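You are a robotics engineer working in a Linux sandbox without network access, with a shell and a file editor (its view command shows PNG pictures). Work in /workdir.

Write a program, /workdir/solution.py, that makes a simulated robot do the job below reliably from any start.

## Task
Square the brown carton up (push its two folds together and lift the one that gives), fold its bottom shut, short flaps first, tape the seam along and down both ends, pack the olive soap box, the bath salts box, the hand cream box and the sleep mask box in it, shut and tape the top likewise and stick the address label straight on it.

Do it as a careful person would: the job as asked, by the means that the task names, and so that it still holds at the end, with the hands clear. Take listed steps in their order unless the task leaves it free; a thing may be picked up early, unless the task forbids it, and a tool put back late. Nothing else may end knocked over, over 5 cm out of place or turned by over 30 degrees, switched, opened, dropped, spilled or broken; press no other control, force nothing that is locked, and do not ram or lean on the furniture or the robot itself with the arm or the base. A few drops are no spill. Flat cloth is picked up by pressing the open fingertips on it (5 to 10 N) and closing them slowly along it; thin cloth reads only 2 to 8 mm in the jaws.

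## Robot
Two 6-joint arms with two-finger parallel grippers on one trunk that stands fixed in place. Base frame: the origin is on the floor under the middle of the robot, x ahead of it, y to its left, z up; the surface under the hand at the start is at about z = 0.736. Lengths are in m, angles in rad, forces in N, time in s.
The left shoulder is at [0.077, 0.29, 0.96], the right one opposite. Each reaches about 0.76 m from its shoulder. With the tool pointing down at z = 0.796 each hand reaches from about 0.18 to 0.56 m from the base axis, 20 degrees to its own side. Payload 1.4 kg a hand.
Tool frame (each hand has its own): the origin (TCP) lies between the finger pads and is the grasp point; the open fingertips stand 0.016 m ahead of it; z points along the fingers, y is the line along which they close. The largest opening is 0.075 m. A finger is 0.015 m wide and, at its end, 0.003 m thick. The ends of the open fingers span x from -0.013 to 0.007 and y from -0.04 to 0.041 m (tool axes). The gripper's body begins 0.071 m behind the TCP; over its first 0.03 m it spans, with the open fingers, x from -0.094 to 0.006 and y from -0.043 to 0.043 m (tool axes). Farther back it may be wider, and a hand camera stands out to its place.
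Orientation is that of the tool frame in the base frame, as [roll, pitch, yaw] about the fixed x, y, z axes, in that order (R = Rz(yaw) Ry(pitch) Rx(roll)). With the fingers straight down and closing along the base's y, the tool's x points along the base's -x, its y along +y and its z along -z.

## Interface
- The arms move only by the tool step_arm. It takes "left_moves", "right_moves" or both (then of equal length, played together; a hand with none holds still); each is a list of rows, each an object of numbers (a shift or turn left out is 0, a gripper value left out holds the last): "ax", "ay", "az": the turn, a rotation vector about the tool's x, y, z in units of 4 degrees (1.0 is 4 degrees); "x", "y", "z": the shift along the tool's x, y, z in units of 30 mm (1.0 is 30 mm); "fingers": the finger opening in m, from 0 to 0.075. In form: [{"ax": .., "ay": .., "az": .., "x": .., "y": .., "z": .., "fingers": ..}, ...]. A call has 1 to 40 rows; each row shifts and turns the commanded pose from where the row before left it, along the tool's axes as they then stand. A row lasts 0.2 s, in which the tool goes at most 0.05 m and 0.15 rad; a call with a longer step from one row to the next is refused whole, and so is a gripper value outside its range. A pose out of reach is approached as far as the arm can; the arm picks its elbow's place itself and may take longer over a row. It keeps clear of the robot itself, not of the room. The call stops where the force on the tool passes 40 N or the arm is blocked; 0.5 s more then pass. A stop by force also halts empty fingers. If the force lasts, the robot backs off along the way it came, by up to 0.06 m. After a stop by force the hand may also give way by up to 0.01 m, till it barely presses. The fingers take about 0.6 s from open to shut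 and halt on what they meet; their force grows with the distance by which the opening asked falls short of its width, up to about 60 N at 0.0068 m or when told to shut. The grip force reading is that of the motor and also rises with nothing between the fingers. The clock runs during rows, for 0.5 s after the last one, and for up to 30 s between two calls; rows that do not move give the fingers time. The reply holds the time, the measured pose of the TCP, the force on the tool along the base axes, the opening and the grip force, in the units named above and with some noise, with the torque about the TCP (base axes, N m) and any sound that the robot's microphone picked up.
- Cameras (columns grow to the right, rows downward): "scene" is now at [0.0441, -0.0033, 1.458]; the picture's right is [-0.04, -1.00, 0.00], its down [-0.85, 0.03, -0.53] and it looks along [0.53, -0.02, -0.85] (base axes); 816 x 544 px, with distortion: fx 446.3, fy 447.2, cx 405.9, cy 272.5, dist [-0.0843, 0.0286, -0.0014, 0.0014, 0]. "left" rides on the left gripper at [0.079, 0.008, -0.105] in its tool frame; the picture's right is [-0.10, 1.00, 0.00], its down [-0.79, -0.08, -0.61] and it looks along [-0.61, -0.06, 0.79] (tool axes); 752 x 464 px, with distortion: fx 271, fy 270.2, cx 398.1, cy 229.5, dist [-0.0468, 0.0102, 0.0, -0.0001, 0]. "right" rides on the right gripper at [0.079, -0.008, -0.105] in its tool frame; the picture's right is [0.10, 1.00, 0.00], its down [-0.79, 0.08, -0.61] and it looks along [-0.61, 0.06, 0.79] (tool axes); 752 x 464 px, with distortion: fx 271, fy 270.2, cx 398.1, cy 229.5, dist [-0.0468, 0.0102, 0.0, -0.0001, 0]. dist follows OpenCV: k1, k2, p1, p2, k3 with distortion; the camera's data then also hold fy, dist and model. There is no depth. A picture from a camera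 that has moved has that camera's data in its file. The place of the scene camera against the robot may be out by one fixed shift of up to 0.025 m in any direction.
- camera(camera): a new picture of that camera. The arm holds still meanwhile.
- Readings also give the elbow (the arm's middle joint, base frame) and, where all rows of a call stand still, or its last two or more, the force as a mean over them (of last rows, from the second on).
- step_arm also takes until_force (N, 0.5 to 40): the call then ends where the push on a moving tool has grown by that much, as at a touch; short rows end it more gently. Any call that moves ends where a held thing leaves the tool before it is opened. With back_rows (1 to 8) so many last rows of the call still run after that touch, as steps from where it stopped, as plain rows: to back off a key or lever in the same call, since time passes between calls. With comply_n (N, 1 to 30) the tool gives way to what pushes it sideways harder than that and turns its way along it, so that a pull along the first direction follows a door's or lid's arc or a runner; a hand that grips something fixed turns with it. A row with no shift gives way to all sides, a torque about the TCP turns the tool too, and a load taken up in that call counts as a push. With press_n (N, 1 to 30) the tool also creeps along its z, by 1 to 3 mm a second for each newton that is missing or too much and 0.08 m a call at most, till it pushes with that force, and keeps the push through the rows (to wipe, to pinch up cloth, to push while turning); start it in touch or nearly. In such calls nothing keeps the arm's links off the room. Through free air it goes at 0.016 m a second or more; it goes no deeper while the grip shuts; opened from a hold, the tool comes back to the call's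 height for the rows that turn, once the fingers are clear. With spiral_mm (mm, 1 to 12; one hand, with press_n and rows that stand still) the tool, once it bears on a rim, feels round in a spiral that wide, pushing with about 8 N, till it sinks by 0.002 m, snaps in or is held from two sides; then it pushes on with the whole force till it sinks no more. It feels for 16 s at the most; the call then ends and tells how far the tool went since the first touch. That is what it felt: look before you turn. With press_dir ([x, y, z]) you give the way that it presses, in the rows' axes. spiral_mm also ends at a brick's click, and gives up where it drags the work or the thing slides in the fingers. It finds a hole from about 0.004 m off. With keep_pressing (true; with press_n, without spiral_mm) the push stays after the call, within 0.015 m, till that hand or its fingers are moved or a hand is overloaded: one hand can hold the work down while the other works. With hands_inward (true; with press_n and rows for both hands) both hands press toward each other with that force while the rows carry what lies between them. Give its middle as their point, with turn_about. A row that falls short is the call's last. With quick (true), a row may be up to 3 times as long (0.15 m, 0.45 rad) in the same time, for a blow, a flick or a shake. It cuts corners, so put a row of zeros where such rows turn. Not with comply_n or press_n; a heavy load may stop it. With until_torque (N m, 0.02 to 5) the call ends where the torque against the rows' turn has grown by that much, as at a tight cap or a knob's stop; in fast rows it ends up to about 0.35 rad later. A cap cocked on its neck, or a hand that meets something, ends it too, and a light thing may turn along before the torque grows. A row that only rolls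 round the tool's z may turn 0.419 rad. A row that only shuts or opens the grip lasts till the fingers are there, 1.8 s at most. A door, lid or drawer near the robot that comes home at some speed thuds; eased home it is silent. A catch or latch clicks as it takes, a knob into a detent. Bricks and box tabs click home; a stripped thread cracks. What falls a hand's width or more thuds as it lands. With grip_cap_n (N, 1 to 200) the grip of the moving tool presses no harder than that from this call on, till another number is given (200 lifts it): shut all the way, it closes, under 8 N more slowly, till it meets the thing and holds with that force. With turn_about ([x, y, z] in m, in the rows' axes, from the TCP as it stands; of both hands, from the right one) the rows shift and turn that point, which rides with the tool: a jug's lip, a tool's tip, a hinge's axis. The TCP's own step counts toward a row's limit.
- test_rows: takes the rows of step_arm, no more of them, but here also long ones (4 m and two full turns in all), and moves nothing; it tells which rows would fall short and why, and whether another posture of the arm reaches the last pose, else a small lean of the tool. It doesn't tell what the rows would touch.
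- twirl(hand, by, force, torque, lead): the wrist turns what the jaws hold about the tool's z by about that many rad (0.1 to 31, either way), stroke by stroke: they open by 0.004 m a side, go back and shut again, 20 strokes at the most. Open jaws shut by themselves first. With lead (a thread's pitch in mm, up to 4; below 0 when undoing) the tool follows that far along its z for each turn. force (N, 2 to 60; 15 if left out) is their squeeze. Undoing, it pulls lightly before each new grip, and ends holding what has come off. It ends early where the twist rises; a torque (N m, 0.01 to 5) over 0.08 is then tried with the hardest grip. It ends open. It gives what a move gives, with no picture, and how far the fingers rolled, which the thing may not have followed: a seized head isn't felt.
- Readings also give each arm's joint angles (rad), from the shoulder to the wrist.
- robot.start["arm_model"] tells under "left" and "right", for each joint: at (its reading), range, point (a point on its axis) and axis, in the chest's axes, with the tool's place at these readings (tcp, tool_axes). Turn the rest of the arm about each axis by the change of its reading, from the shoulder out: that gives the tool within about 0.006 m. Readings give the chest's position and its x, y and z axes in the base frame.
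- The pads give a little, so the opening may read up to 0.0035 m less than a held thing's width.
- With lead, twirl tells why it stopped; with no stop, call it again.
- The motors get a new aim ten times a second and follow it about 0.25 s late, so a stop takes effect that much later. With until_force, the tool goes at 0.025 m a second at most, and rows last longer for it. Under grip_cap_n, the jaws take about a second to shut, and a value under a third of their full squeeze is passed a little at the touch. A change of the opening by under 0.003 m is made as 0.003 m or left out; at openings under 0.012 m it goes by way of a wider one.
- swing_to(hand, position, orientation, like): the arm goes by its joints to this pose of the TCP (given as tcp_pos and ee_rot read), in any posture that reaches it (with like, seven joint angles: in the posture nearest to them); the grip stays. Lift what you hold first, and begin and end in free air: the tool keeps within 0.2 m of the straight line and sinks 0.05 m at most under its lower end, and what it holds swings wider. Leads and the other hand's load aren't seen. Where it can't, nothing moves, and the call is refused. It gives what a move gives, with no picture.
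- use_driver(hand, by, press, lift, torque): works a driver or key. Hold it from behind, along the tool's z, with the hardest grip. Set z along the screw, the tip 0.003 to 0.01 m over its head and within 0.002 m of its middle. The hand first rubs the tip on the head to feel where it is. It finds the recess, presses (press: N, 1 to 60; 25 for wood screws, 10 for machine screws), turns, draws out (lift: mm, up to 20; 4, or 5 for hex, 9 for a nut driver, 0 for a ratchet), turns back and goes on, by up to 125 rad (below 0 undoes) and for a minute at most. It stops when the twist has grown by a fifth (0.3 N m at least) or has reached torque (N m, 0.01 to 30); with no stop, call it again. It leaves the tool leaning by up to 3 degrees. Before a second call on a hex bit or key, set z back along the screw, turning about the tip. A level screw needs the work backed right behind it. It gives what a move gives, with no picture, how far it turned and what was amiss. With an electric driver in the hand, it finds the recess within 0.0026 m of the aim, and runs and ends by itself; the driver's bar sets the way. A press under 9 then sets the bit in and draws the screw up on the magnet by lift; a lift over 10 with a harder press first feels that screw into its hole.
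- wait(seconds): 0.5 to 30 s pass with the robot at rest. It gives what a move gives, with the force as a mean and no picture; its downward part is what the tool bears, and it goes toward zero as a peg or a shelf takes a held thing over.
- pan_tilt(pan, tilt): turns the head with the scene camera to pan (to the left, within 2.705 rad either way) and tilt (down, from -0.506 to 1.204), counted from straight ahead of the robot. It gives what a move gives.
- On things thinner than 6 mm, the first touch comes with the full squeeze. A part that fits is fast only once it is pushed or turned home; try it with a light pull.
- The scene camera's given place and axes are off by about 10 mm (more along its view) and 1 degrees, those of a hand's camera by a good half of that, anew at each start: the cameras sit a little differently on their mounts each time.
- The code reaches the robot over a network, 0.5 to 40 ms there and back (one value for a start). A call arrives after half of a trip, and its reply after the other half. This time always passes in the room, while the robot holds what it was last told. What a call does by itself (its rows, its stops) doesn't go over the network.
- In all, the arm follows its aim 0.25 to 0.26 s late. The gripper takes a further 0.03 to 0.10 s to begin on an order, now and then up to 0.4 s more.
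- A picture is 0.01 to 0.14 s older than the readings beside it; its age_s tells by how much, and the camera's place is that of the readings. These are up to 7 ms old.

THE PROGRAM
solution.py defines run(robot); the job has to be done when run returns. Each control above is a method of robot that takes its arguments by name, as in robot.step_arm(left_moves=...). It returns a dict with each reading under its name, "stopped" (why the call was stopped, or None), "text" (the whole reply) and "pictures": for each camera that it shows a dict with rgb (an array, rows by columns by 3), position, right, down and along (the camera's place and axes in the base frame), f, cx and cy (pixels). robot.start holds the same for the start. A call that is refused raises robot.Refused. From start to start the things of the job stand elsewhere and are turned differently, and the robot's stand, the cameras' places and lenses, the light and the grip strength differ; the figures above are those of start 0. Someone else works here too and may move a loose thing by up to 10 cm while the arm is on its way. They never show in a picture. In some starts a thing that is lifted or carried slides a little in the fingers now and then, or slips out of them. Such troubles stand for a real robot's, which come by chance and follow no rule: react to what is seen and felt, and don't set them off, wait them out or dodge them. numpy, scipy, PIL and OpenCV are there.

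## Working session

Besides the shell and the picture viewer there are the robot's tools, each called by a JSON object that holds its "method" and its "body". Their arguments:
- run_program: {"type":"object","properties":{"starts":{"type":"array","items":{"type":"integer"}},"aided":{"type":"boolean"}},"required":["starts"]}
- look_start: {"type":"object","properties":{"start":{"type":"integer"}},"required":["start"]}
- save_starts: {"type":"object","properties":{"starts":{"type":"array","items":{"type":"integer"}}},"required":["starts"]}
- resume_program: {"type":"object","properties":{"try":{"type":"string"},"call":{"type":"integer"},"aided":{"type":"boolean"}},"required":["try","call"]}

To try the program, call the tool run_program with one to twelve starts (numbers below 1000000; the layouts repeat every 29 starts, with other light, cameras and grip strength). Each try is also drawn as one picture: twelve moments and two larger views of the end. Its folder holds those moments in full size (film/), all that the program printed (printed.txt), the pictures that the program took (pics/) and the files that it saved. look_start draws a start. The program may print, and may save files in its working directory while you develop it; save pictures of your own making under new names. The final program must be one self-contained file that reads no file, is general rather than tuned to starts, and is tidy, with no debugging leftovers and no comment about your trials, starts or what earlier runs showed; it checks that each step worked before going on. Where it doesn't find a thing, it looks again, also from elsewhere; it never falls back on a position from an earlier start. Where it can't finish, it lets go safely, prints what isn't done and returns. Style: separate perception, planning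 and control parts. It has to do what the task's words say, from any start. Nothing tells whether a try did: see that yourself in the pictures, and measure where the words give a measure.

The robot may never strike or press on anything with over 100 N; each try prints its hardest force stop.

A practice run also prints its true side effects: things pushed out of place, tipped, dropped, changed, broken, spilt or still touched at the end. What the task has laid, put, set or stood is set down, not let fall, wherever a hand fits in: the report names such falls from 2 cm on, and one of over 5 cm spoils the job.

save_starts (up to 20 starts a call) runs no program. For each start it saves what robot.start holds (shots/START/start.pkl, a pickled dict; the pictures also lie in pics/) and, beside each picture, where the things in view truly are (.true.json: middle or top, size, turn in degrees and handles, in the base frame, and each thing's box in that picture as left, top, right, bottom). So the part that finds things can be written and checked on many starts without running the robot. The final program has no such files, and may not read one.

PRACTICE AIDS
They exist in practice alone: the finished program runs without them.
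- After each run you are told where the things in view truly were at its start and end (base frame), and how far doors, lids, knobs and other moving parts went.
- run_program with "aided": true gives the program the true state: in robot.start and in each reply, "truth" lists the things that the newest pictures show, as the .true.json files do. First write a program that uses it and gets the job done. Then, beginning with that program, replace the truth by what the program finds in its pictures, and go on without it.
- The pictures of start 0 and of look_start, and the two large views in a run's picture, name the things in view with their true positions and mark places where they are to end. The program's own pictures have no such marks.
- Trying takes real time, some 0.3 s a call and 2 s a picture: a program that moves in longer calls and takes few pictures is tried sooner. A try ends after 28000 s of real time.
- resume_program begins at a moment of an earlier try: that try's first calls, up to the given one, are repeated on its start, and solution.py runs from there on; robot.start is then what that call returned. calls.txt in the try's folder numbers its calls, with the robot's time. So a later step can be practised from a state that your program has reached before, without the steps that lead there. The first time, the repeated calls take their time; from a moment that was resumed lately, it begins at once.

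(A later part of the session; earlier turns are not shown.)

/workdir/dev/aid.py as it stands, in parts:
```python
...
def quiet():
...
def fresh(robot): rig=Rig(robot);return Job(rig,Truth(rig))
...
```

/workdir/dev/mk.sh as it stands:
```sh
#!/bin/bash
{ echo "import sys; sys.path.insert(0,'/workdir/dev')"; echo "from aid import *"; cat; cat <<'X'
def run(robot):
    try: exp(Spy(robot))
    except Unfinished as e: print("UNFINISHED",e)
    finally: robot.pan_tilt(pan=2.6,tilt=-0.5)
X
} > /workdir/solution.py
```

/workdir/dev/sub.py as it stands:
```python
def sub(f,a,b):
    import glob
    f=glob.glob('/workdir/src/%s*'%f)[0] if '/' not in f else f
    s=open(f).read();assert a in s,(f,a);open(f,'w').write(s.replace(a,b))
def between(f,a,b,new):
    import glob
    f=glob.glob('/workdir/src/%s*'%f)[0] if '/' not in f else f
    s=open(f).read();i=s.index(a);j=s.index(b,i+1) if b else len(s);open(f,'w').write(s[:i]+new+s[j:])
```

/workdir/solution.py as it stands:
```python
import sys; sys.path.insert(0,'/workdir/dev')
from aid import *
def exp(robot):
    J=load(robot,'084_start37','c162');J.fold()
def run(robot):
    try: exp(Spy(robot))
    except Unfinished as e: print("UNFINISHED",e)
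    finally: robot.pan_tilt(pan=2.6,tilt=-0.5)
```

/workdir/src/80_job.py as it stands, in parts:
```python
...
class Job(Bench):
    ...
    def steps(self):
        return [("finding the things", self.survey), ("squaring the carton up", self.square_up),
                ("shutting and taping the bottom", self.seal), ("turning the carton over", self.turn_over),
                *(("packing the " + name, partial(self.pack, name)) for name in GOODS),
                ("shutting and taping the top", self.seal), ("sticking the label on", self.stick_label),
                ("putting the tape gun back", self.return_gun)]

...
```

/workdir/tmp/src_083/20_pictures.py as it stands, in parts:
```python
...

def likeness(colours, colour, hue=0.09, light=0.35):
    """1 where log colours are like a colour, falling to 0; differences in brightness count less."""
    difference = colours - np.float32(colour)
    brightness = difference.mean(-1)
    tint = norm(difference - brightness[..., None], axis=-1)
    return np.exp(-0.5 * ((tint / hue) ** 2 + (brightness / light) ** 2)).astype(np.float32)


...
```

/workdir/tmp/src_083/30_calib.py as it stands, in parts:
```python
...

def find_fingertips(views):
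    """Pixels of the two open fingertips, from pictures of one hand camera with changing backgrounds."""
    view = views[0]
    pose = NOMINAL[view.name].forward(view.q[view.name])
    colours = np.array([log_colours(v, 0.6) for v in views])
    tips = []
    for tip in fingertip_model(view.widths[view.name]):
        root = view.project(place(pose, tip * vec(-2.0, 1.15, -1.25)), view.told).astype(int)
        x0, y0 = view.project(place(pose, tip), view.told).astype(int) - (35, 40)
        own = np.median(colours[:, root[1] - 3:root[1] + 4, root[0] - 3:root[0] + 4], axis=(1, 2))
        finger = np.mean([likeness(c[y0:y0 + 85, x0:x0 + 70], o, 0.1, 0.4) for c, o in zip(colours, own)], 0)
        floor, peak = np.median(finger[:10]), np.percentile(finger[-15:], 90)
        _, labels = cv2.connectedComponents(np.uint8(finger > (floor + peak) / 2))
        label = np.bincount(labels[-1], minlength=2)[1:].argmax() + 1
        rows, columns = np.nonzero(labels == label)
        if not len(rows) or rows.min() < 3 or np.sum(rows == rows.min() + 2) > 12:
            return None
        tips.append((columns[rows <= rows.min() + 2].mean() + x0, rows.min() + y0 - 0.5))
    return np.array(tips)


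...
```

```bash
cd /workdir && cat src/45_senses.py; sleep 560; tail -n +23 tmp/dry_all.txt | cut -c1-110
```

```text
# ======================================================================================
# Perception: looking at the work
# ======================================================================================

CAMERAS = ("scene",) + HANDS


def near(seen, expected, name):
    """A pose that was seen, unless the thing has been moved."""
    if np.max(np.divide(apart(found(seen, name), expected), (0.035, 0.3))) > 1:
        raise Unfinished("the %s is not where it was" % name)
    return seen


def doubts_at_rest(carton):
    rigid = carton.shut(LOWER) or carton.flaps[UPPER, LEFT] > 0.9
    return doubts(angle=1.2 if rigid else 6, flaps=8 if carton.stands() and not carton.shut(UPPER) else 2)


class Senses:
    """Takes pictures and finds in them how a thing differs from what is expected of it."""

    def __init__(self, rig):
        self.rig, self.table, self.usual = rig, None, {}

    def picture(self, view):
        return Picture(view, self.table.bare, self.usual.get(view.name))

    def pictures(self, *cameras):
        cameras = cameras or [camera for camera in CAMERAS if camera == "scene" or not len(self.rig.load[camera].balls)]
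        return [self.picture(self.rig.look(camera)) for camera in cameras]

    def sights(self, pictures):
        return [CartonSight(picture, self.table) for picture in pictures]

    def lags(self, expected):
        """Where the hands are, less where they were aimed."""
        return {hand: self.rig.lag(hand) for hand in expected}

    def carton(self, expected):
        """The carton on the table."""
        sights = self.sights(self.pictures())
        carton = fit_carton(sights, expected, doubts_at_rest(expected))
        near(carton.wall(NEAR) if agreement(sights, carton) > 0.45 else None, expected.wall(NEAR), "carton")
        return carton

    def hanging(self, expected):
        """The carton as it hangs by its left flap."""
        sights = self.sights(self.pictures())
        carton = fit_carton(sights, expected, doubts(0.006, 0.006, 6, 6, 10, (1, 1, 1, 6)), lambda carton: carton.flap(LEFT))
        return found(carton if agreement(sights, carton) > 0.5 else None, "carton in the hand")

    def gun(self, expected):
        return near(find_gun(self.pictures("scene", "right"), self.table), expected, "tape gun")

    def gun_grip(self, expected):
        return found(find_gun_grip(self.pictures(*CAMERAS), self.rig.pose("right"), expected), "tape gun in the hand")

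    def box(self, expected, name, half, hand):
        return near(found(find_goods(name, self.pictures("scene", hand), self.table, (expected, half), False), name)[0], expected, name)

    def label(self, expected):
        return near(fit_label(self.pictures("scene", "left"), expected, (0.008, 0.008, 0.0005, 0.08)), expected, "label")

    def calibrate(self, views, flat):
        """Find the robot's errors from views of the flat carton, and give that's true pose."""
        own = [[view for view in views if view.name == hand] for hand in HANDS]
        tips = [(mine[0], pixels) for mine, pixels in zip(own, map(find_fingertips, own)) if pixels is not None]
        for reaches in ((50, 50, 35, 20, 10, 5, 3, 3), (10, 5, 3, 3)):
            sightings = [pair for pair in ((view, sight_flat_carton(view, flat, reaches)) for view in views) if pair[1]]
            if min(sum(view.name == hand for view, _ in sightings) for hand in HANDS) < 4:
                raise Unfinished("the hands' cameras do not see the flat carton")
            flat, misfit = calibrate(self.rig, flat, sightings, tips)
            for view in views:
                self.rig.correct(view)
        self.rig.aim = {hand: self.rig.pose(hand) for hand in HANDS}
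        if misfit > 6:
            raise Unfinished("the views of the flat carton do not agree")
        return flat
14 ok sim 890 cpu 65 move_gun*2 shift_open*1 move_box*4
12 ok sim 958 cpu 138 move_gun*2 shift_flat*1 shift_open*1 move_box*5
    take_label -1 lay_label:686 r.J4, 3 lay_label:687 arms [1s]
    lay_label -0 lay_label:686 r.J4, 2 lay_label:687 arms [1s]
16 ok sim 888 cpu 84 move_gun*2 shift_open*1 move_box*4
    stand_up(0.43 -0.15 -93) -3 fold_flaps:323 l.J5, 4 fold_flaps:324 l.J5 [16s]
15 ok sim 961 cpu 103 move_gun*2 move_box*7
    take_label -4 lay_label:686 r.J4, 2 lay_label:692 arms [3s]
    lay_label -2 lay_label:686 r.J4, 1 lay_label:692 arms [1s]
17 ok sim 950 cpu 111 move_gun*2 shift_flat*1 shift_open*1 shift_shut*1 move_box*3
    tuck(0.35 -0.24 -97) -1 fold_flaps:302 r.J6 [7s]
18 ok sim 940 cpu 108 move_gun*2 shift_open*1 move_box*6
20 ok sim 918 cpu 73 move_gun*2 shift_open*1 move_box*5
19 ok sim 868 cpu 78 move_gun*2 shift_open*1 move_box*3
    open_up(0.50 -0.21 -82) 1 open_up:108 r.things [8s]
22 ok sim 882 cpu 60 move_gun*2 move_box*4
21 ok sim 898 cpu 76 move_gun*2 shift_open*1 move_box*4
    open_up(0.51 -0.10 -110) 0 open_up:132 l.reach [6s]
24 ok sim 875 cpu 51 move_gun*2 move_box*4
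23 ok sim 876 cpu 67 move_gun*2 move_box*4
```

```bash
cd /workdir && sleep 100; tail -n 6 tmp/dry_all.txt | cut -c1-110; rm -rf tmp/src_087; cp -r src tmp/src_087; dev/mk.sh <<'E'
def exp(robot): quiet();steps(fresh(robot),attempts=3)
E
```

```text
24 ok sim 875 cpu 51 move_gun*2 move_box*4
23 ok sim 876 cpu 67 move_gun*2 move_box*4
26 ok sim 852 cpu 53 move_gun*2 move_box*3
25 ok sim 943 cpu 104 move_gun*2 shift_open*1 shift_shut*1 move_box*5
27 ok sim 901 cpu 95 move_gun*2 shift_flat*1 shift_open*1 move_box*2
    stand_up(0.34 -0.20 -96) -2 fold_flaps:323 l.J5 [15s]
```

{"method": "run_program", "body": {"starts": [39,40,41,42,44,45,46,47], "aided": true}}

```text
start 39: the program crashed; ended at 75 s after 53 calls; force stops 0; side effects: none; picture: runs/087_start39/film.png
truly, at the start (base frame, m): brown carton middle [0.544, -0.253, 0.749], turned -115.0 degrees; olive soap box middle [0.485, 0.015, 0.763], turned -82.0 degrees; brown carton inside top [0.504, -0.234, 0.831], turned -115.0 degrees; bath salts box middle [0.456, 0.103, 0.768], turned -1.0 degrees; hand cream box middle [0.59, -0.003, 0.763], turned -83.0 degrees; sleep mask box middle [0.618, 0.153, 0.761], turned 133.0 degrees; address label middle [0.706, -0.002, 0.823], turned -76.0 degrees; brown carton front bottom flap middle [0.462, -0.215, 0.749], turned to 0.0 degrees (shut 90.0, open 0.0); brown carton left bottom flap middle [0.478, -0.189, 0.756], turned to 0.0 degrees (shut 90.0, open 0.0); brown carton back bottom flap middle [0.394, -0.359, 0.759], turned to 0.0 degrees (shut 90.0, open 0.0); brown carton left wall middle [0.557, -0.226, 0.756], turned to 2.0 degrees (shut 90.0, open 0.0); brown carton back wall middle [0.477, -0.398, 0.759], turned to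 178.0 degrees (shut 90.0, open 0.0); brown carton left top flap middle [0.636, -0.263, 0.756], turned to 0.0 degrees (shut 90.0, open 0.0); brown carton front top flap middle [0.627, -0.292, 0.749], turned to 0.0 degrees (shut 90.0, open 0.0); twine spool middle [0.58, 0.261, 0.79], turned -96.0 degrees; brown carton back top flap middle [0.559, -0.437, 0.759], turned to 0.0 degrees (shut 90.0, open 0.0)
truly, at the end (base frame, m): brown carton middle [0.544, -0.253, 0.749], turned -115.0 degrees; olive soap box middle [0.485, 0.015, 0.763], turned -82.0 degrees; bath salts box middle [0.456, 0.103, 0.768], turned -1.0 degrees; hand cream box middle [0.59, -0.003, 0.763], turned -83.0 degrees; sleep mask box middle [0.618, 0.153, 0.761], turned 133.0 degrees; address label middle [0.706, -0.002, 0.823], turned -76.0 degrees; brown carton right bottom flap middle [0.385, -0.388, 0.752], turned to -0.0 degrees (shut 90.0, open 0.0); brown carton back bottom flap middle [0.394, -0.359, 0.759], turned to 0.0 degrees (shut 90.0, open 0.0); brown carton right wall middle [0.464, -0.426, 0.752], turned to 2.0 degrees (shut 90.0, open 0.0); brown carton back wall middle [0.477, -0.398, 0.759], turned to 178.0 degrees (shut 90.0, open 0.0)
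truly, parts that move: brown carton front bottom flap turns from 90 (shut) to 0 (open) degrees: 0 at the start, 0 to 0 on the way, 0 at the end; brown carton left bottom flap turns from 90 (shut) to 0 (open) degrees: 0 at the start, 0 to 0 on the way, 0 at the end; brown carton back bottom flap turns from 90 (shut) to 0 (open) degrees: 0 at the start, 0 to 0 on the way, 0 at the end; brown carton left wall turns from 90 (shut) to 0 (open) degrees: 2 at the start, 2 to 2 on the way, 2 at the end; brown carton back wall turns from 90 (shut) to 0 (open) degrees: 178 at the start, 178 to 178 on the way, 178 at the end; brown carton left top flap turns from 90 (shut) to 0 (open) degrees: 0 at the start, 0 to 0 on the way, 0 at the end; brown carton front top flap turns from 90 (shut) to 0 (open) degrees: 0 at the start, 0 to 0 on the way, 0 at the end; brown carton back top flap turns from 90 (shut) to 0 (open) degrees: 0 at the start, 0 to 0 on the way, 0 at the end
Traceback (most recent call last):
  File "solution.py", line 5, in run
    try: exp(Spy(robot))
         ~~~^^^^^^^^^^^^
  File "solution.py", line 3, in exp
    def exp(robot): quiet();steps(fresh(robot),attempts=3)
                            ~~~~~^^^^^^^^^^^^^^^^^^^^^^^^^
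  File "/workdir/dev/aid.py", line 95, in steps
    if not J.carry_out(n,f):
           ~~~~~~~~~~~^^^^^
  File "/workdir/src/80_job.py", line 336, in carry_out
    step()
    ~~~~^^
  File "/workdir/src/80_job.py", line 67, in survey
    flat = senses.calibrate(views, flat)
  File "/workdir/src/45_senses.py", line 70, in calibrate
    tips = [(mine[0], pixels) for mine, pixels in zip(own, map(find_fingertips, own)) if pixels is not None]
                                                  ~~~^^^^^^^^^^^^^^^^^^^^^^^^^^^^^^^^
  File "/workdir/src/30_calib.py", line 102, in find_fingertips
    finger = np.mean([likeness(c[y0:y0 + 85, x0:x0 + 70], o, 0.1, 0.4) for c, o in zip(colours, own)], 0)
                      ^^^^^^^^
NameError: name 'likeness' is not defined. Did you mean: 'license'?

start 40: the program crashed; ended at 78 s after 53 calls; force stops 0; side effects: none; picture: runs/087_start40/film.png
truly, at the start (base frame, m): brown carton middle [0.532, -0.187, 0.738], turned -96.0 degrees; olive soap box middle [0.569, 0.157, 0.75], turned 138.0 degrees; brown carton inside top [0.487, -0.183, 0.819], turned -96.0 degrees; bath salts box middle [0.434, 0.136, 0.755], turned 27.0 degrees; hand cream box middle [0.615, -0.007, 0.75], turned -149.0 degrees; sleep mask box middle [0.412, 0.272, 0.748], turned -115.0 degrees; address label middle [0.661, 0.119, 0.811], turned -88.0 degrees; brown carton left bottom flap middle [0.448, -0.148, 0.744], turned to 0.0 degrees (shut 90.0, open 0.0); brown carton front bottom flap middle [0.441, -0.178, 0.738], turned to 0.0 degrees (shut 90.0, open 0.0); brown carton back bottom flap middle [0.425, -0.337, 0.747], turned to 0.0 degrees (shut 90.0, open 0.0); brown carton left wall middle [0.535, -0.157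, 0.744], turned to 2.0 degrees (shut 90.0, open 0.0); twine spool middle [0.529, 0.314, 0.782], turned -89.0 degrees; brown carton back wall middle [0.516, -0.346, 0.747], turned to 178.0 degrees (shut 90.0, open 0.0); brown carton left top flap middle [0.622, -0.166, 0.744], turned to 0.0 degrees (shut 90.0, open 0.0); brown carton front top flap middle [0.623, -0.196, 0.738], turned to 0.0 degrees (shut 90.0, open 0.0)
truly, at the end (base frame, m): brown carton middle [0.532, -0.187, 0.738], turned -96.0 degrees; olive soap box middle [0.569, 0.157, 0.75], turned 138.0 degrees; brown carton inside top [0.487, -0.183, 0.819], turned -96.0 degrees; bath salts box middle [0.434, 0.136, 0.755], turned 27.0 degrees; hand cream box middle [0.615, -0.007, 0.75], turned -149.0 degrees; address label middle [0.661, 0.119, 0.811], turned -88.0 degrees; brown carton right bottom flap middle [0.426, -0.367, 0.74], turned to -0.0 degrees (shut 90.0, open 0.0); brown carton back bottom flap middle [0.425, -0.337, 0.747], turned to 0.0 degrees (shut 90.0, open 0.0)
truly, parts that move: brown carton left bottom flap turns from 90 (shut) to 0 (open) degrees: 0 at the start, 0 to 0 on the way, 0 at the end; brown carton front bottom flap turns from 90 (shut) to 0 (open) degrees: 0 at the start, 0 to 0 on the way, 0 at the end; brown carton back bottom flap turns from 90 (shut) to 0 (open) degrees: 0 at the start, 0 to 0 on the way, 0 at the end; brown carton left wall turns from 90 (shut) to 0 (open) degrees: 2 at the start, 2 to 2 on the way, 2 at the end; brown carton back wall turns from 90 (shut) to 0 (open) degrees: 178 at the start, 178 to 178 on the way, 178 at the end; brown carton left top flap turns from 90 (shut) to 0 (open) degrees: 0 at the start, 0 to 0 on the way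, 0 at the end; brown carton front top flap turns from 90 (shut) to 0 (open) degrees: 0 at the start, 0 to 0 on the way, 0 at the end; brown carton back top flap turns from 90 (shut) to 0 (open) degrees: 0 at the start, 0 to 0 on the way, 0 at the end
Traceback (most recent call last):
  File "solution.py", line 5, in run
    try: exp(Spy(robot))
         ~~~^^^^^^^^^^^^
  File "solution.py", line 3, in exp
    def exp(robot): quiet();steps(fresh(robot),attempts=3)
                            ~~~~~^^^^^^^^^^^^^^^^^^^^^^^^^
  File "/workdir/dev/aid.py", line 95, in steps
    if not J.carry_out(n,f):
           ~~~~~~~~~~~^^^^^
  File "/workdir/src/80_job.py", line 336, in carry_out
    step()
    ~~~~^^
  File "/workdir/src/80_job.py", line 67, in survey
    flat = senses.calibrate(views, flat)
  File "/workdir/src/45_senses.py", line 70, in calibrate
    tips = [(mine[0], pixels) for mine, pixels in zip(own, map(find_fingertips, own)) if pixels is not None]
                                                  ~~~^^^^^^^^^^^^^^^^^^^^^^^^^^^^^^^^
  File "/workdir/src/30_calib.py", line 102, in find_fingertips
    finger = np.mean([likeness(c[y0:y0 + 85, x0:x0 + 70], o, 0.1, 0.4) for c, o in zip(colours, own)], 0)
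                      ^^^^^^^^
NameError: name 'likeness' is not defined. Did you mean: 'license'?

start 41: the program crashed; ended at 82 s after 53 calls; force stops 0; side effects: none; picture: runs/087_start41/film.png
truly, at the start (base frame, m): brown carton middle [0.518, -0.205, 0.743], turned -80.0 degrees; olive soap box middle [0.456, 0.074, 0.755], turned -109.0 degrees; brown carton inside top [0.474, -0.213, 0.825], turned -80.0 degrees; bath salts box middle [0.54, 0.114, 0.76], turned -69.0 degrees; hand cream box middle [0.59, -0.002, 0.755], turned 124.0 degrees; sleep mask box middle [0.748, 0.125, 0.754], turned 137.0 degrees; address label middle [0.729, -0.009, 0.816], turned -117.0 degrees; brown carton left bottom flap middle [0.427, -0.191, 0.75], turned to 0.0 degrees (shut 90.0, open 0.0); brown carton front bottom flap middle [0.428, -0.221, 0.743], turned to 0.0 degrees (shut 90.0, open 0.0); brown carton left wall middle [0.513, -0.175, 0.75], turned to 2.0 degrees (shut 90.0, open 0.0); brown carton back bottom flap middle [0.457, -0.379, 0.752], turned to 0.0 degrees (shut 90.0, open 0.0); twine spool middle [0.573, 0.273, 0.786], turned -94.0 degrees; brown carton left top flap middle [0.599, -0.16, 0.75], turned to 0.0 degrees (shut 90.0, open 0.0); brown carton back wall middle [0.547, -0.362, 0.752], turned to 178.0 degrees (shut 90.0, open 0.0); brown carton front top flap middle [0.608, -0.189, 0.743], turned to 0.0 degrees (shut 90.0, open 0.0)
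truly, at the end (base frame, m): brown carton middle [0.518, -0.205, 0.743], turned -80.0 degrees; olive soap box middle [0.456, 0.074, 0.755], turned -109.0 degrees; bath salts box middle [0.54, 0.114, 0.76], turned -69.0 degrees; hand cream box middle [0.59, -0.002, 0.755], turned 124.0 degrees; sleep mask box middle [0.748, 0.125, 0.754], turned 137.0 degrees; address label middle [0.729, -0.009, 0.816], turned -117.0 degrees; brown carton back bottom flap middle [0.457, -0.379, 0.752], turned to 0.0 degrees (shut 90.0, open 0.0); brown carton right bottom flap middle [0.466, -0.408, 0.746], turned to -0.0 degrees (shut 90.0, open 0.0)
truly, parts that move: brown carton left bottom flap turns from 90 (shut) to 0 (open) degrees: 0 at the start, 0 to 0 on the way, 0 at the end; brown carton front bottom flap turns from 90 (shut) to 0 (open) degrees: 0 at the start, 0 to 0 on the way, 0 at the end; brown carton left wall turns from 90 (shut) to 0 (open) degrees: 2 at the start, 2 to 2 on the way, 2 at the end; brown carton back bottom flap turns from 90 (shut) to 0 (open) degrees: 0 at the start, 0 to 0 on the way, 0 at the end; brown carton left top flap turns from 90 (shut) to 0 (open) degrees: 0 at the start, 0 to 0 on the way, 0 at the end; brown carton back wall turns from 90 (shut) to 0 (open) degrees: 178 at the start, 178 to 178 on the way, 178 at the end; brown carton front top flap turns from 90 (shut) to 0 (open) degrees: 0 at the start, 0 to 0 on the way, 0 at the end; brown carton back top flap turns from 90 (shut) to 0 (open) degrees: 0 at the start, 0 to 0 on the way, 0 at the end
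Traceback (most recent call last):
  File "solution.py", line 5, in run
    try: exp(Spy(robot))
         ~~~^^^^^^^^^^^^
  File "solution.py", line 3, in exp
    def exp(robot): quiet();steps(fresh(robot),attempts=3)
                            ~~~~~^^^^^^^^^^^^^^^^^^^^^^^^^
  File "/workdir/dev/aid.py", line 95, in steps
    if not J.carry_out(n,f):
           ~~~~~~~~~~~^^^^^
  File "/workdir/src/80_job.py", line 336, in carry_out
    step()
    ~~~~^^
  File "/workdir/src/80_job.py", line 67, in survey
    flat = senses.calibrate(views, flat)
  File "/workdir/src/45_senses.py", line 70, in calibrate
    tips = [(mine[0], pixels) for mine, pixels in zip(own, map(find_fingertips, own)) if pixels is not None]
                                                  ~~~^^^^^^^^^^^^^^^^^^^^^^^^^^^^^^^^
  File "/workdir/src/30_calib.py", line 102, in find_fingertips
    finger = np.mean([likeness(c[y0:y0 + 85, x0:x0 + 70], o, 0.1, 0.4) for c, o in zip(colours, own)], 0)
                      ^^^^^^^^
NameError: name 'likeness' is not defined. Did you mean: 'license'?

start 42: the program crashed; ended at 80 s after 53 calls; force stops 0; side effects: none; picture: runs/087_start42/film.png
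truly, at the start (base frame, m): brown carton middle [0.348, -0.061, 0.733], turned -70.0 degrees; olive soap box middle [0.383, 0.144, 0.748], turned -74.0 degrees; brown carton inside top [0.306, -0.076, 0.815], turned -70.0 degrees; bath salts box middle [0.277, 0.344, 0.753], turned 62.0 degrees; hand cream box middle [0.469, 0.341, 0.748], turned -50.0 degrees; sleep mask box middle [0.365, 0.244, 0.745], turned -2.0 degrees; address label middle [0.563, 0.17, 0.807], turned -78.0 degrees; brown carton left wall middle [0.337, -0.033, 0.74], turned to 2.0 degrees (shut 90.0, open 0.0); brown carton left bottom flap middle [0.255, -0.063, 0.74], turned to 0.0 degrees (shut 90.0, open 0.0); brown carton front bottom flap middle [0.262, -0.092, 0.733], turned to 0.0 degrees (shut 90.0, open 0.0); brown carton left top flap middle [0.419, -0.002, 0.74], turned to 0.0 degrees (shut 90.0, open 0.0); brown carton front top flap middle [0.434, -0.029, 0.733], turned to 0.0 degrees (shut 90.0, open 0.0); brown carton back wall middle [0.403, -0.211, 0.743], turned to 178.0 degrees (shut 90.0, open 0.0); brown carton back bottom flap middle [0.318, -0.242, 0.743], turned to 0.0 degrees (shut 90.0, open 0.0); brown carton back top flap middle [0.489, -0.179, 0.743], turned to 0.0 degrees (shut 90.0, open 0.0); twine spool middle [0.366, 0.418, 0.776], turned -85.0 degrees
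truly, at the end (base frame, m): brown carton middle [0.348, -0.061, 0.733], turned -70.0 degrees; olive soap box middle [0.383, 0.144, 0.748], turned -74.0 degrees; brown carton inside top [0.306, -0.076, 0.815], turned -70.0 degrees; bath salts box middle [0.277, 0.344, 0.753], turned 62.0 degrees; hand cream box middle [0.469, 0.341, 0.748], turned -50.0 degrees; sleep mask box middle [0.365, 0.244, 0.745], turned -2.0 degrees; address label middle [0.563, 0.17, 0.807], turned -78.0 degrees; twine spool middle [0.366, 0.418, 0.776], turned -85.0 degrees; note pad middle [0.456, -0.648, 0.737], turned -93.0 degrees; brown carton right bottom flap middle [0.332, -0.269, 0.736], turned to -0.0 degrees (shut 90.0, open 0.0); brown carton back bottom flap middle [0.318, -0.242, 0.743], turned to 0.0 degrees (shut 90.0, open 0.0)
truly, parts that move: brown carton left wall turns from 90 (shut) to 0 (open) degrees: 2 at the start, 2 to 2 on the way, 2 at the end; brown carton left bottom flap turns from 90 (shut) to 0 (open) degrees: 0 at the start, 0 to 0 on the way, 0 at the end; brown carton front bottom flap turns from 90 (shut) to 0 (open) degrees: 0 at the start, 0 to 0 on the way, 0 at the end; brown carton left top flap turns from 90 (shut) to 0 (open) degrees: 0 at the start, 0 to 0 on the way, 0 at the end; brown carton front top flap turns from 90 (shut) to 0 (open) degrees: 0 at the start, 0 to 0 on the way, 0 at the end; brown carton back wall turns from 90 (shut) to 0 (open) degrees: 178 at the start, 178 to 178 on the way, 178 at the end; brown carton back bottom flap turns from 90 (shut) to 0 (open) degrees: 0 at the start, 0 to 0 on the way, 0 at the end; brown carton back top flap turns from 90 (shut) to 0 (open) degrees: 0 at the start, 0 to 0 on the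 way, 0 at the end
Traceback (most recent call last):
  File "solution.py", line 5, in run
    try: exp(Spy(robot))
         ~~~^^^^^^^^^^^^
  File "solution.py", line 3, in exp
    def exp(robot): quiet();steps(fresh(robot),attempts=3)
                            ~~~~~^^^^^^^^^^^^^^^^^^^^^^^^^
  File "/workdir/dev/aid.py", line 95, in steps
    if not J.carry_out(n,f):
           ~~~~~~~~~~~^^^^^
  File "/workdir/src/80_job.py", line 336, in carry_out
    step()
    ~~~~^^
  File "/workdir/src/80_job.py", line 67, in survey
    flat = senses.calibrate(views, flat)
  File "/workdir/src/45_senses.py", line 70, in calibrate
    tips = [(mine[0], pixels) for mine, pixels in zip(own, map(find_fingertips, own)) if pixels is not None]
                                                  ~~~^^^^^^^^^^^^^^^^^^^^^^^^^^^^^^^^
  File "/workdir/src/30_calib.py", line 102, in find_fingertips
    finger = np.mean([likeness(c[y0:y0 + 85, x0:x0 + 70], o, 0.1, 0.4) for c, o in zip(colours, own)], 0)
                      ^^^^^^^^
NameError: name 'likeness' is not defined. Did you mean: 'license'?

start 44: the program crashed; ended at 73 s after 53 calls; force stops 0; side effects: none; picture: runs/087_start44/film.png
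truly, at the start (base frame, m): brown carton middle [0.513, -0.222, 0.75], turned -98.0 degrees; olive soap box middle [0.433, 0.023, 0.763], turned 86.0 degrees; brown carton inside top [0.468, -0.216, 0.832], turned -98.0 degrees; bath salts box middle [0.5, 0.029, 0.767], turned 91.0 degrees; hand cream box middle [0.571, -0.023, 0.763], turned -62.0 degrees; sleep mask box middle [0.455, 0.141, 0.761], turned -6.0 degrees; address label middle [0.7, 0.039, 0.824], turned -73.0 degrees; brown carton left bottom flap middle [0.43, -0.181, 0.757], turned to 0.0 degrees (shut 90.0, open 0.0); brown carton front bottom flap middle [0.422, -0.21, 0.75], turned to 0.0 degrees (shut 90.0, open 0.0); brown carton left wall middle [0.517, -0.192, 0.757], turned to 2.0 degrees (shut 90.0, open 0.0); twine spool middle [0.573, 0.284, 0.79], turned -94.0 degrees; brown carton back bottom flap middle [0.401, -0.369, 0.76], turned to 0.0 degrees (shut 90.0, open 0.0); brown carton right bottom flap middle [0.401, -0.399, 0.753], turned to -0.0 degrees (shut 90.0, open 0.0); brown carton back wall middle [0.491, -0.381, 0.76], turned to 178.0 degrees (shut 90.0, open 0.0); brown carton left top flap middle [0.603, -0.204, 0.757], turned to 0.0 degrees (shut 90.0, open 0.0); brown carton front top flap middle [0.603, -0.234, 0.75], turned to 0.0 degrees (shut 90.0, open 0.0)
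truly, at the end (base frame, m): brown carton middle [0.513, -0.222, 0.75], turned -98.0 degrees; olive soap box middle [0.433, 0.023, 0.763], turned 86.0 degrees; bath salts box middle [0.5, 0.029, 0.767], turned 91.0 degrees; hand cream box middle [0.571, -0.023, 0.763], turned -62.0 degrees; sleep mask box middle [0.455, 0.141, 0.761], turned -6.0 degrees; address label middle [0.7, 0.039, 0.824], turned -73.0 degrees; brown carton right bottom flap middle [0.401, -0.399, 0.753], turned to -0.0 degrees (shut 90.0, open 0.0); brown carton back bottom flap middle [0.401, -0.369, 0.76], turned to 0.0 degrees (shut 90.0, open 0.0); brown carton back wall middle [0.491, -0.381, 0.76], turned to 178.0 degrees (shut 90.0, open 0.0); red tape gun middle [0.536, -0.576, 0.777], turned -1.0 degrees
truly, parts that move: brown carton left bottom flap turns from 90 (shut) to 0 (open) degrees: 0 at the start, 0 to 0 on the way, 0 at the end; brown carton front bottom flap turns from 90 (shut) to 0 (open) degrees: 0 at the start, 0 to 0 on the way, 0 at the end; brown carton left wall turns from 90 (shut) to 0 (open) degrees: 2 at the start, 2 to 2 on the way, 2 at the end; brown carton back bottom flap turns from 90 (shut) to 0 (open) degrees: 0 at the start, 0 to 0 on the way, 0 at the end; brown carton right bottom flap turns from 90 (shut) to 0 (open) degrees: -0 at the start, -0 to -0 on the way, -0 at the end; brown carton back wall turns from 90 (shut) to 0 (open) degrees: 178 at the start, 178 to 178 on the way, 178 at the end; brown carton left top flap turns from 90 (shut) to 0 (open) degrees: 0 at the start, 0 to 0 on the way, 0 at the end; brown carton front top flap turns from 90 (shut) to 0 (open) degrees: 0 at the start, 0 to 0 on the way, 0 at the end
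Traceback (most recent call last):
  File "solution.py", line 5, in run
    try: exp(Spy(robot))
         ~~~^^^^^^^^^^^^
  File "solution.py", line 3, in exp
    def exp(robot): quiet();steps(fresh(robot),attempts=3)
                            ~~~~~^^^^^^^^^^^^^^^^^^^^^^^^^
  File "/workdir/dev/aid.py", line 95, in steps
    if not J.carry_out(n,f):
           ~~~~~~~~~~~^^^^^
  File "/workdir/src/80_job.py", line 336, in carry_out
    step()
    ~~~~^^
  File "/workdir/src/80_job.py", line 67, in survey
    flat = senses.calibrate(views, flat)
  File "/workdir/src/45_senses.py", line 70, in calibrate
    tips = [(mine[0], pixels) for mine, pixels in zip(own, map(find_fingertips, own)) if pixels is not None]
                                                  ~~~^^^^^^^^^^^^^^^^^^^^^^^^^^^^^^^^
  File "/workdir/src/30_calib.py", line 102, in find_fingertips
    finger = np.mean([likeness(c[y0:y0 + 85, x0:x0 + 70], o, 0.1, 0.4) for c, o in zip(colours, own)], 0)
                      ^^^^^^^^
NameError: name 'likeness' is not defined. Did you mean: 'license'?

start 45: the program crashed; ended at 81 s after 53 calls; force stops 0; side effects: none; picture: runs/087_start45/film.png
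truly, at the start (base frame, m): brown carton middle [0.498, -0.152, 0.741], turned -82.0 degrees; olive soap box middle [0.46, 0.084, 0.754], turned 12.0 degrees; brown carton inside top [0.454, -0.158, 0.823], turned -82.0 degrees; bath salts box middle [0.472, 0.259, 0.759], turned 14.0 degrees; hand cream box middle [0.591, 0.092, 0.754], turned 114.0 degrees; sleep mask box middle [0.623, 0.228, 0.752], turned 84.0 degrees; address label middle [0.694, 0.014, 0.814], turned -87.0 degrees; brown carton left bottom flap middle [0.407, -0.134, 0.748], turned to 0.0 degrees (shut 90.0, open 0.0); brown carton front bottom flap middle [0.407, -0.164, 0.741], turned to 0.0 degrees (shut 90.0, open 0.0); brown carton left wall middle [0.494, -0.122, 0.748], turned to 2.0 degrees (shut 90.0, open 0.0); brown carton back bottom flap middle [0.429, -0.323, 0.75], turned to 0.0 degrees (shut 90.0, open 0.0); brown carton left top flap middle [0.581, -0.111, 0.748], turned to 0.0 degrees (shut 90.0, open 0.0); brown carton back wall middle [0.519, -0.31, 0.75], turned to 178.0 degrees (shut 90.0, open 0.0); brown carton front top flap middle [0.588, -0.14, 0.741], turned to 0.0 degrees (shut 90.0, open 0.0); brown carton back top flap middle [0.61, -0.298, 0.75], turned to 0.0 degrees (shut 90.0, open 0.0); twine spool middle [0.58, 0.322, 0.784], turned -97.0 degrees
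truly, at the end (base frame, m): brown carton middle [0.498, -0.152, 0.741], turned -82.0 degrees; olive soap box middle [0.46, 0.084, 0.754], turned 12.0 degrees; bath salts box middle [0.472, 0.259, 0.759], turned 14.0 degrees; hand cream box middle [0.591, 0.092, 0.754], turned 114.0 degrees; sleep mask box middle [0.623, 0.228, 0.752], turned 84.0 degrees; address label middle [0.694, 0.014, 0.814], turned -87.0 degrees; brown carton right bottom flap middle [0.437, -0.352, 0.744], turned to -0.0 degrees (shut 90.0, open 0.0); brown carton back bottom flap middle [0.429, -0.323, 0.75], turned to 0.0 degrees (shut 90.0, open 0.0); note pad middle [0.442, -0.739, 0.745], turned -105.0 degrees
truly, parts that move: brown carton left bottom flap turns from 90 (shut) to 0 (open) degrees: 0 at the start, 0 to 0 on the way, 0 at the end; brown carton front bottom flap turns from 90 (shut) to 0 (open) degrees: 0 at the start, 0 to 0 on the way, 0 at the end; brown carton left wall turns from 90 (shut) to 0 (open) degrees: 2 at the start, 2 to 2 on the way, 2 at the end; brown carton back bottom flap turns from 90 (shut) to 0 (open) degrees: 0 at the start, 0 to 0 on the way, 0 at the end; brown carton left top flap turns from 90 (shut) to 0 (open) degrees: 0 at the start, 0 to 0 on the way, 0 at the end; brown carton back wall turns from 90 (shut) to 0 (open) degrees: 178 at the start, 178 to 178 on the way, 178 at the end; brown carton front top flap turns from 90 (shut) to 0 (open) degrees: 0 at the start, 0 to 0 on the way, 0 at the end; brown carton back top flap turns from 90 (shut) to 0 (open) degrees: 0 at the start, 0 to 0 on the way, 0 at the end
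Traceback (most recent call last):
  File "solution.py", line 5, in run
    try: exp(Spy(robot))
         ~~~^^^^^^^^^^^^
  File "solution.py", line 3, in exp
    def exp(robot): quiet();steps(fresh(robot),attempts=3)
                            ~~~~~^^^^^^^^^^^^^^^^^^^^^^^^^
  File "/workdir/dev/aid.py", line 95, in steps
    if not J.carry_out(n,f):
           ~~~~~~~~~~~^^^^^
  File "/workdir/src/80_job.py", line 336, in carry_out
    step()
    ~~~~^^
  File "/workdir/src/80_job.py", line 67, in survey
    flat = senses.calibrate(views, flat)
  File "/workdir/src/45_senses.py", line 70, in calibrate
    tips = [(mine[0], pixels) for mine, pixels in zip(own, map(find_fingertips, own)) if pixels is not None]
                                                  ~~~^^^^^^^^^^^^^^^^^^^^^^^^^^^^^^^^
  File "/workdir/src/30_calib.py", line 102, in find_fingertips
    finger = np.mean([likeness(c[y0:y0 + 85, x0:x0 + 70], o, 0.1, 0.4) for c, o in zip(colours, own)], 0)
                      ^^^^^^^^
NameError: name 'likeness' is not defined. Did you mean: 'license'?

start 46: the program crashed; ended at 79 s after 53 calls; force stops 0; side effects: none; picture: runs/087_start46/film.png
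truly, at the start (base frame, m): brown carton middle [0.454, -0.267, 0.741], turned -73.0 degrees; olive soap box middle [0.283, -0.107, 0.754], turned -57.0 degrees; brown carton inside top [0.411, -0.279, 0.822], turned -73.0 degrees; bath salts box middle [0.316, 0.075, 0.759], turned 162.0 degrees; hand cream box middle [0.431, -0.016, 0.754], turned -12.0 degrees; sleep mask box middle [0.479, 0.111, 0.752], turned -64.0 degrees; address label middle [0.566, -0.054, 0.814], turned -105.0 degrees; twine spool middle [0.44, 0.216, 0.784], turned -97.0 degrees; brown carton left bottom flap middle [0.361, -0.263, 0.747], turned to 0.0 degrees (shut 90.0, open 0.0); brown carton front bottom flap middle [0.366, -0.293, 0.741], turned to 0.0 degrees (shut 90.0, open 0.0); brown carton left wall middle [0.445, -0.238, 0.747], turned to 2.0 degrees (shut 90.0, open 0.0); brown carton back bottom flap middle [0.412, -0.446, 0.75], turned to 0.0 degrees (shut 90.0, open 0.0); brown carton back wall middle [0.5, -0.42, 0.75], turned to 178.0 degrees (shut 90.0, open 0.0); brown carton left top flap middle [0.529, -0.213, 0.747], turned to 0.0 degrees (shut 90.0, open 0.0); brown carton front top flap middle [0.541, -0.24, 0.741], turned to 0.0 degrees (shut 90.0, open 0.0); brown carton back top flap middle [0.587, -0.394, 0.75], turned to 0.0 degrees (shut 90.0, open 0.0)
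truly, at the end (base frame, m): brown carton middle [0.454, -0.267, 0.741], turned -73.0 degrees; olive soap box middle [0.283, -0.107, 0.754], turned -57.0 degrees; brown carton inside top [0.411, -0.279, 0.822], turned -73.0 degrees; bath salts box middle [0.316, 0.075, 0.759], turned 162.0 degrees; hand cream box middle [0.431, -0.016, 0.754], turned -12.0 degrees; sleep mask box middle [0.479, 0.111, 0.752], turned -64.0 degrees; address label middle [0.566, -0.054, 0.814], turned -105.0 degrees; brown carton back bottom flap middle [0.412, -0.446, 0.75], turned to 0.0 degrees (shut 90.0, open 0.0); brown carton right bottom flap middle [0.425, -0.474, 0.743], turned to -0.0 degrees (shut 90.0, open 0.0); red tape gun middle [0.443, -0.615, 0.768], turned 3.0 degrees; note pad middle [0.306, -0.846, 0.745], turned -105.0 degrees; brown carton front bottom flap middle [0.366, -0.293, 0.741], turned to 0.0 degrees (shut 90.0, open 0.0); brown carton left bottom flap middle [0.361, -0.263, 0.747], turned to 0.0 degrees (shut 90.0, open 0.0); twine spool middle [0.44, 0.216, 0.784], turned -97.0 degrees; brown carton back wall middle [0.5, -0.42, 0.75], turned to 178.0 degrees (shut 90.0, open 0.0)
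truly, parts that move: brown carton left bottom flap turns from 90 (shut) to 0 (open) degrees: 0 at the start, 0 to 0 on the way, 0 at the end; brown carton front bottom flap turns from 90 (shut) to 0 (open) degrees: 0 at the start, 0 to 0 on the way, 0 at the end; brown carton left wall turns from 90 (shut) to 0 (open) degrees: 2 at the start, 2 to 2 on the way, 2 at the end; brown carton back bottom flap turns from 90 (shut) to 0 (open) degrees: 0 at the start, 0 to 0 on the way, 0 at the end; brown carton back wall turns from 90 (shut) to 0 (open) degrees: 178 at the start, 178 to 178 on the way, 178 at the end; brown carton left top flap turns from 90 (shut) to 0 (open) degrees: 0 at the start, 0 to 0 on the way, 0 at the end; brown carton front top flap turns from 90 (shut) to 0 (open) degrees: 0 at the start, 0 to 0 on the way, 0 at the end; brown carton back top flap turns from 90 (shut) to 0 (open) degrees: 0 at the start, 0 to 0 on the way, 0 at the end
Traceback (most recent call last):
  File "solution.py", line 5, in run
    try: exp(Spy(robot))
         ~~~^^^^^^^^^^^^
  File "solution.py", line 3, in exp
    def exp(robot): quiet();steps(fresh(robot),attempts=3)
                            ~~~~~^^^^^^^^^^^^^^^^^^^^^^^^^
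  File "/workdir/dev/aid.py", line 95, in steps
    if not J.carry_out(n,f):
           ~~~~~~~~~~~^^^^^
  File "/workdir/src/80_job.py", line 336, in carry_out
    step()
    ~~~~^^
  File "/workdir/src/80_job.py", line 67, in survey
    flat = senses.calibrate(views, flat)
  File "/workdir/src/45_senses.py", line 70, in calibrate
    tips = [(mine[0], pixels) for mine, pixels in zip(own, map(find_fingertips, own)) if pixels is not None]
                                                  ~~~^^^^^^^^^^^^^^^^^^^^^^^^^^^^^^^^
  File "/workdir/src/30_calib.py", line 102, in find_fingertips
    finger = np.mean([likeness(c[y0:y0 + 85, x0:x0 + 70], o, 0.1, 0.4) for c, o in zip(colours, own)], 0)
                      ^^^^^^^^
NameError: name 'likeness' is not defined. Did you mean: 'license'?

start 47: the program crashed; ended at 74 s after 53 calls; force stops 0; side effects: none; picture: runs/087_start47/film.png
truly, at the start (base frame, m): olive soap box middle [0.419, 0.041, 0.763], turned -90.0 degrees; brown carton inside top [0.478, -0.157, 0.831], turned -93.0 degrees; bath salts box middle [0.406, 0.131, 0.769], turned 37.0 degrees; hand cream box middle [0.534, 0.005, 0.763], turned 176.0 degrees; sleep mask box middle [0.633, 0.166, 0.761], turned 4.0 degrees; address label middle [0.649, 0.043, 0.822], turned -93.0 degrees; brown carton front bottom flap middle [0.431, -0.155, 0.749], turned to 0.0 degrees (shut 90.0, open 0.0); brown carton left bottom flap middle [0.437, -0.125, 0.756], turned to 0.0 degrees (shut 90.0, open 0.0); brown carton back bottom flap middle [0.422, -0.314, 0.758], turned to 0.0 degrees (shut 90.0, open 0.0); brown carton left wall middle [0.524, -0.13, 0.756], turned to 2.0 degrees (shut 90.0, open 0.0); brown carton back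 wall middle [0.514, -0.319, 0.758], turned to 178.0 degrees (shut 90.0, open 0.0); brown carton left top flap middle [0.612, -0.135, 0.756], turned to 0.0 degrees (shut 90.0, open 0.0); brown carton front top flap middle [0.614, -0.165, 0.749], turned to 0.0 degrees (shut 90.0, open 0.0); twine spool middle [0.529, 0.301, 0.793], turned -93.0 degrees; brown carton back top flap middle [0.605, -0.325, 0.758], turned to 0.0 degrees (shut 90.0, open 0.0); label feeder middle [0.675, 0.042, 0.785], turned -93.0 degrees
truly, at the end (base frame, m): brown carton middle [0.523, -0.16, 0.749], turned -93.0 degrees; olive soap box middle [0.419, 0.041, 0.763], turned -90.0 degrees; bath salts box middle [0.406, 0.131, 0.769], turned 37.0 degrees; hand cream box middle [0.534, 0.005, 0.763], turned 176.0 degrees; sleep mask box middle [0.633, 0.166, 0.761], turned 4.0 degrees; address label middle [0.649, 0.043, 0.822], turned -93.0 degrees; brown carton right bottom flap middle [0.425, -0.345, 0.752], turned to -0.0 degrees (shut 90.0, open 0.0); brown carton back bottom flap middle [0.422, -0.314, 0.758], turned to 0.0 degrees (shut 90.0, open 0.0); red tape gun middle [0.524, -0.543, 0.776], turned 2.0 degrees; note pad middle [0.458, -0.767, 0.753], turned -101.0 degrees
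truly, parts that move: brown carton front bottom flap turns from 90 (shut) to 0 (open) degrees: 0 at the start, 0 to 0 on the way, 0 at the end; brown carton left bottom flap turns from 90 (shut) to 0 (open) degrees: 0 at the start, 0 to 0 on the way, 0 at the end; brown carton back bottom flap turns from 90 (shut) to 0 (open) degrees: 0 at the start, 0 to 0 on the way, 0 at the end; brown carton left wall turns from 90 (shut) to 0 (open) degrees: 2 at the start, 2 to 2 on the way, 2 at the end; brown carton back wall turns from 90 (shut) to 0 (open) degrees: 178 at the start, 178 to 178 on the way, 178 at the end; brown carton left top flap turns from 90 (shut) to 0 (open) degrees: 0 at the start, 0 to 0 on the way, 0 at the end; brown carton front top flap turns from 90 (shut) to 0 (open) degrees: 0 at the start, 0 to 0 on the way, 0 at the end; brown carton back top flap turns from 90 (shut) to 0 (open) degrees: 0 at the start, 0 to 0 on the way, 0 at the end
Traceback (most recent call last):
  File "solution.py", line 5, in run
    try: exp(Spy(robot))
         ~~~^^^^^^^^^^^^
  File "solution.py", line 3, in exp
    def exp(robot): quiet();steps(fresh(robot),attempts=3)
                            ~~~~~^^^^^^^^^^^^^^^^^^^^^^^^^
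  File "/workdir/dev/aid.py", line 95, in steps
    if not J.carry_out(n,f):
           ~~~~~~~~~~~^^^^^
  File "/workdir/src/80_job.py", line 336, in carry_out
    step()
    ~~~~^^
  File "/workdir/src/80_job.py", line 67, in survey
    flat = senses.calibrate(views, flat)
  File "/workdir/src/45_senses.py", line 70, in calibrate
    tips = [(mine[0], pixels) for mine, pixels in zip(own, map(find_fingertips, own)) if pixels is not None]
                                                  ~~~^^^^^^^^^^^^^^^^^^^^^^^^^^^^^^^^
  File "/workdir/src/30_calib.py", line 102, in find_fingertips
    finger = np.mean([likeness(c[y0:y0 + 85, x0:x0 + 70], o, 0.1, 0.4) for c, o in zip(colours, own)], 0)
                      ^^^^^^^^
NameError: name 'likeness' is not defined. Did you mean: 'license'?
```

```bash
cd /workdir && grep -n "def likeness" -B2 -A6 tmp/src_083/*.py | cut -d- -f3- ; python3 - <<'E'
import sys,re,glob;sys.path.insert(0,'dev')
from sub import *
s=''.join(open(f).read() for f in sorted(glob.glob('tmp/src_083/*.py')))
i=s.index('def likeness');d=s[i:s.index('\n\n\n',i)+3]
sub('30','def find_fingertips',d+'def find_fingertips')
E
cat > dev/lint.py <<'E'
"undefined and unused names in src"
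import glob,ast,symtable,builtins,re,collections
s=''.join(open(f).read() for f in sorted(glob.glob('/workdir/src/*.py')))
top=symtable.symtable(s,'s','exec');D={x.get_name() for x in top.get_symbols() if x.is_assigned() or x.is_imported()}
def walk(t):
    for x in t.get_symbols():
        n=x.get_name()
        if x.is_global() and x.is_referenced() and n not in D and not hasattr(builtins,n): print('UNDEFINED',n,'in',t.get_name())
    for c in t.get_children(): walk(c)
walk(top);T=ast.parse(s);C=collections.Counter(re.findall(r'\w+',s))
defs=D|{n.name for n in ast.walk(T) if isinstance(n,ast.FunctionDef)}
u=[n for n in defs if C[n]<2 and n!='run' and not n.startswith('__')]
if u: print('unused',u)
L=[i for i,l in enumerate(s.split('\n')) if len(l)>160]
if L: print('long lines',L)
E
echo 'python3 /workdir/dev/lint.py' >> dev/mk.sh; dev/mk.sh <<'E'
def exp(robot): quiet();steps(fresh(robot),attempts=3)
E
rm -rf runs/087_*/view_* ; cat dev/build.py; df -h /workdir | tail -1
```

```text
tmp/src_083/20_pictures.py:25:def likeness(colours, colour, hue=0.09, light=0.35):
    """1 where log colours are like a colour, falling to 0; differences in brightness count less."""
    difference = colours - np.float32(colour)
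    brightness = difference.mean(-1)
    tint = norm(difference - brightness[..., None], axis=-1)
    return np.exp(-0.5 * ((tint / hue) ** 2 + (brightness / light) ** 2)).astype(np.float32)

unused ['at_height']
import glob
def source(): return ''.join(open(f).read() for f in sorted(glob.glob('/workdir/src/*.py')))
if __name__=='__main__': open('/workdir/solution.py','w').write(source())
/dev/vda        252G   17G   65G  21% /
```

```bash
cd /workdir && grep -n "at_height" -A4 src/*.py | head; grep -ln "at_height" dev/*.py; python3 dev/lint.py
```

```text
src/10_control.py:39:    def at_height(self, pixels, z):
src/10_control.py-40-        rays = self.rays(pixels)
src/10_control.py-41-        return self.pose[0] + rays * (z - self.pose[0][2]) / rays[..., 2:]
src/10_control.py-42-
src/10_control.py-43-
unused ['at_height']
```

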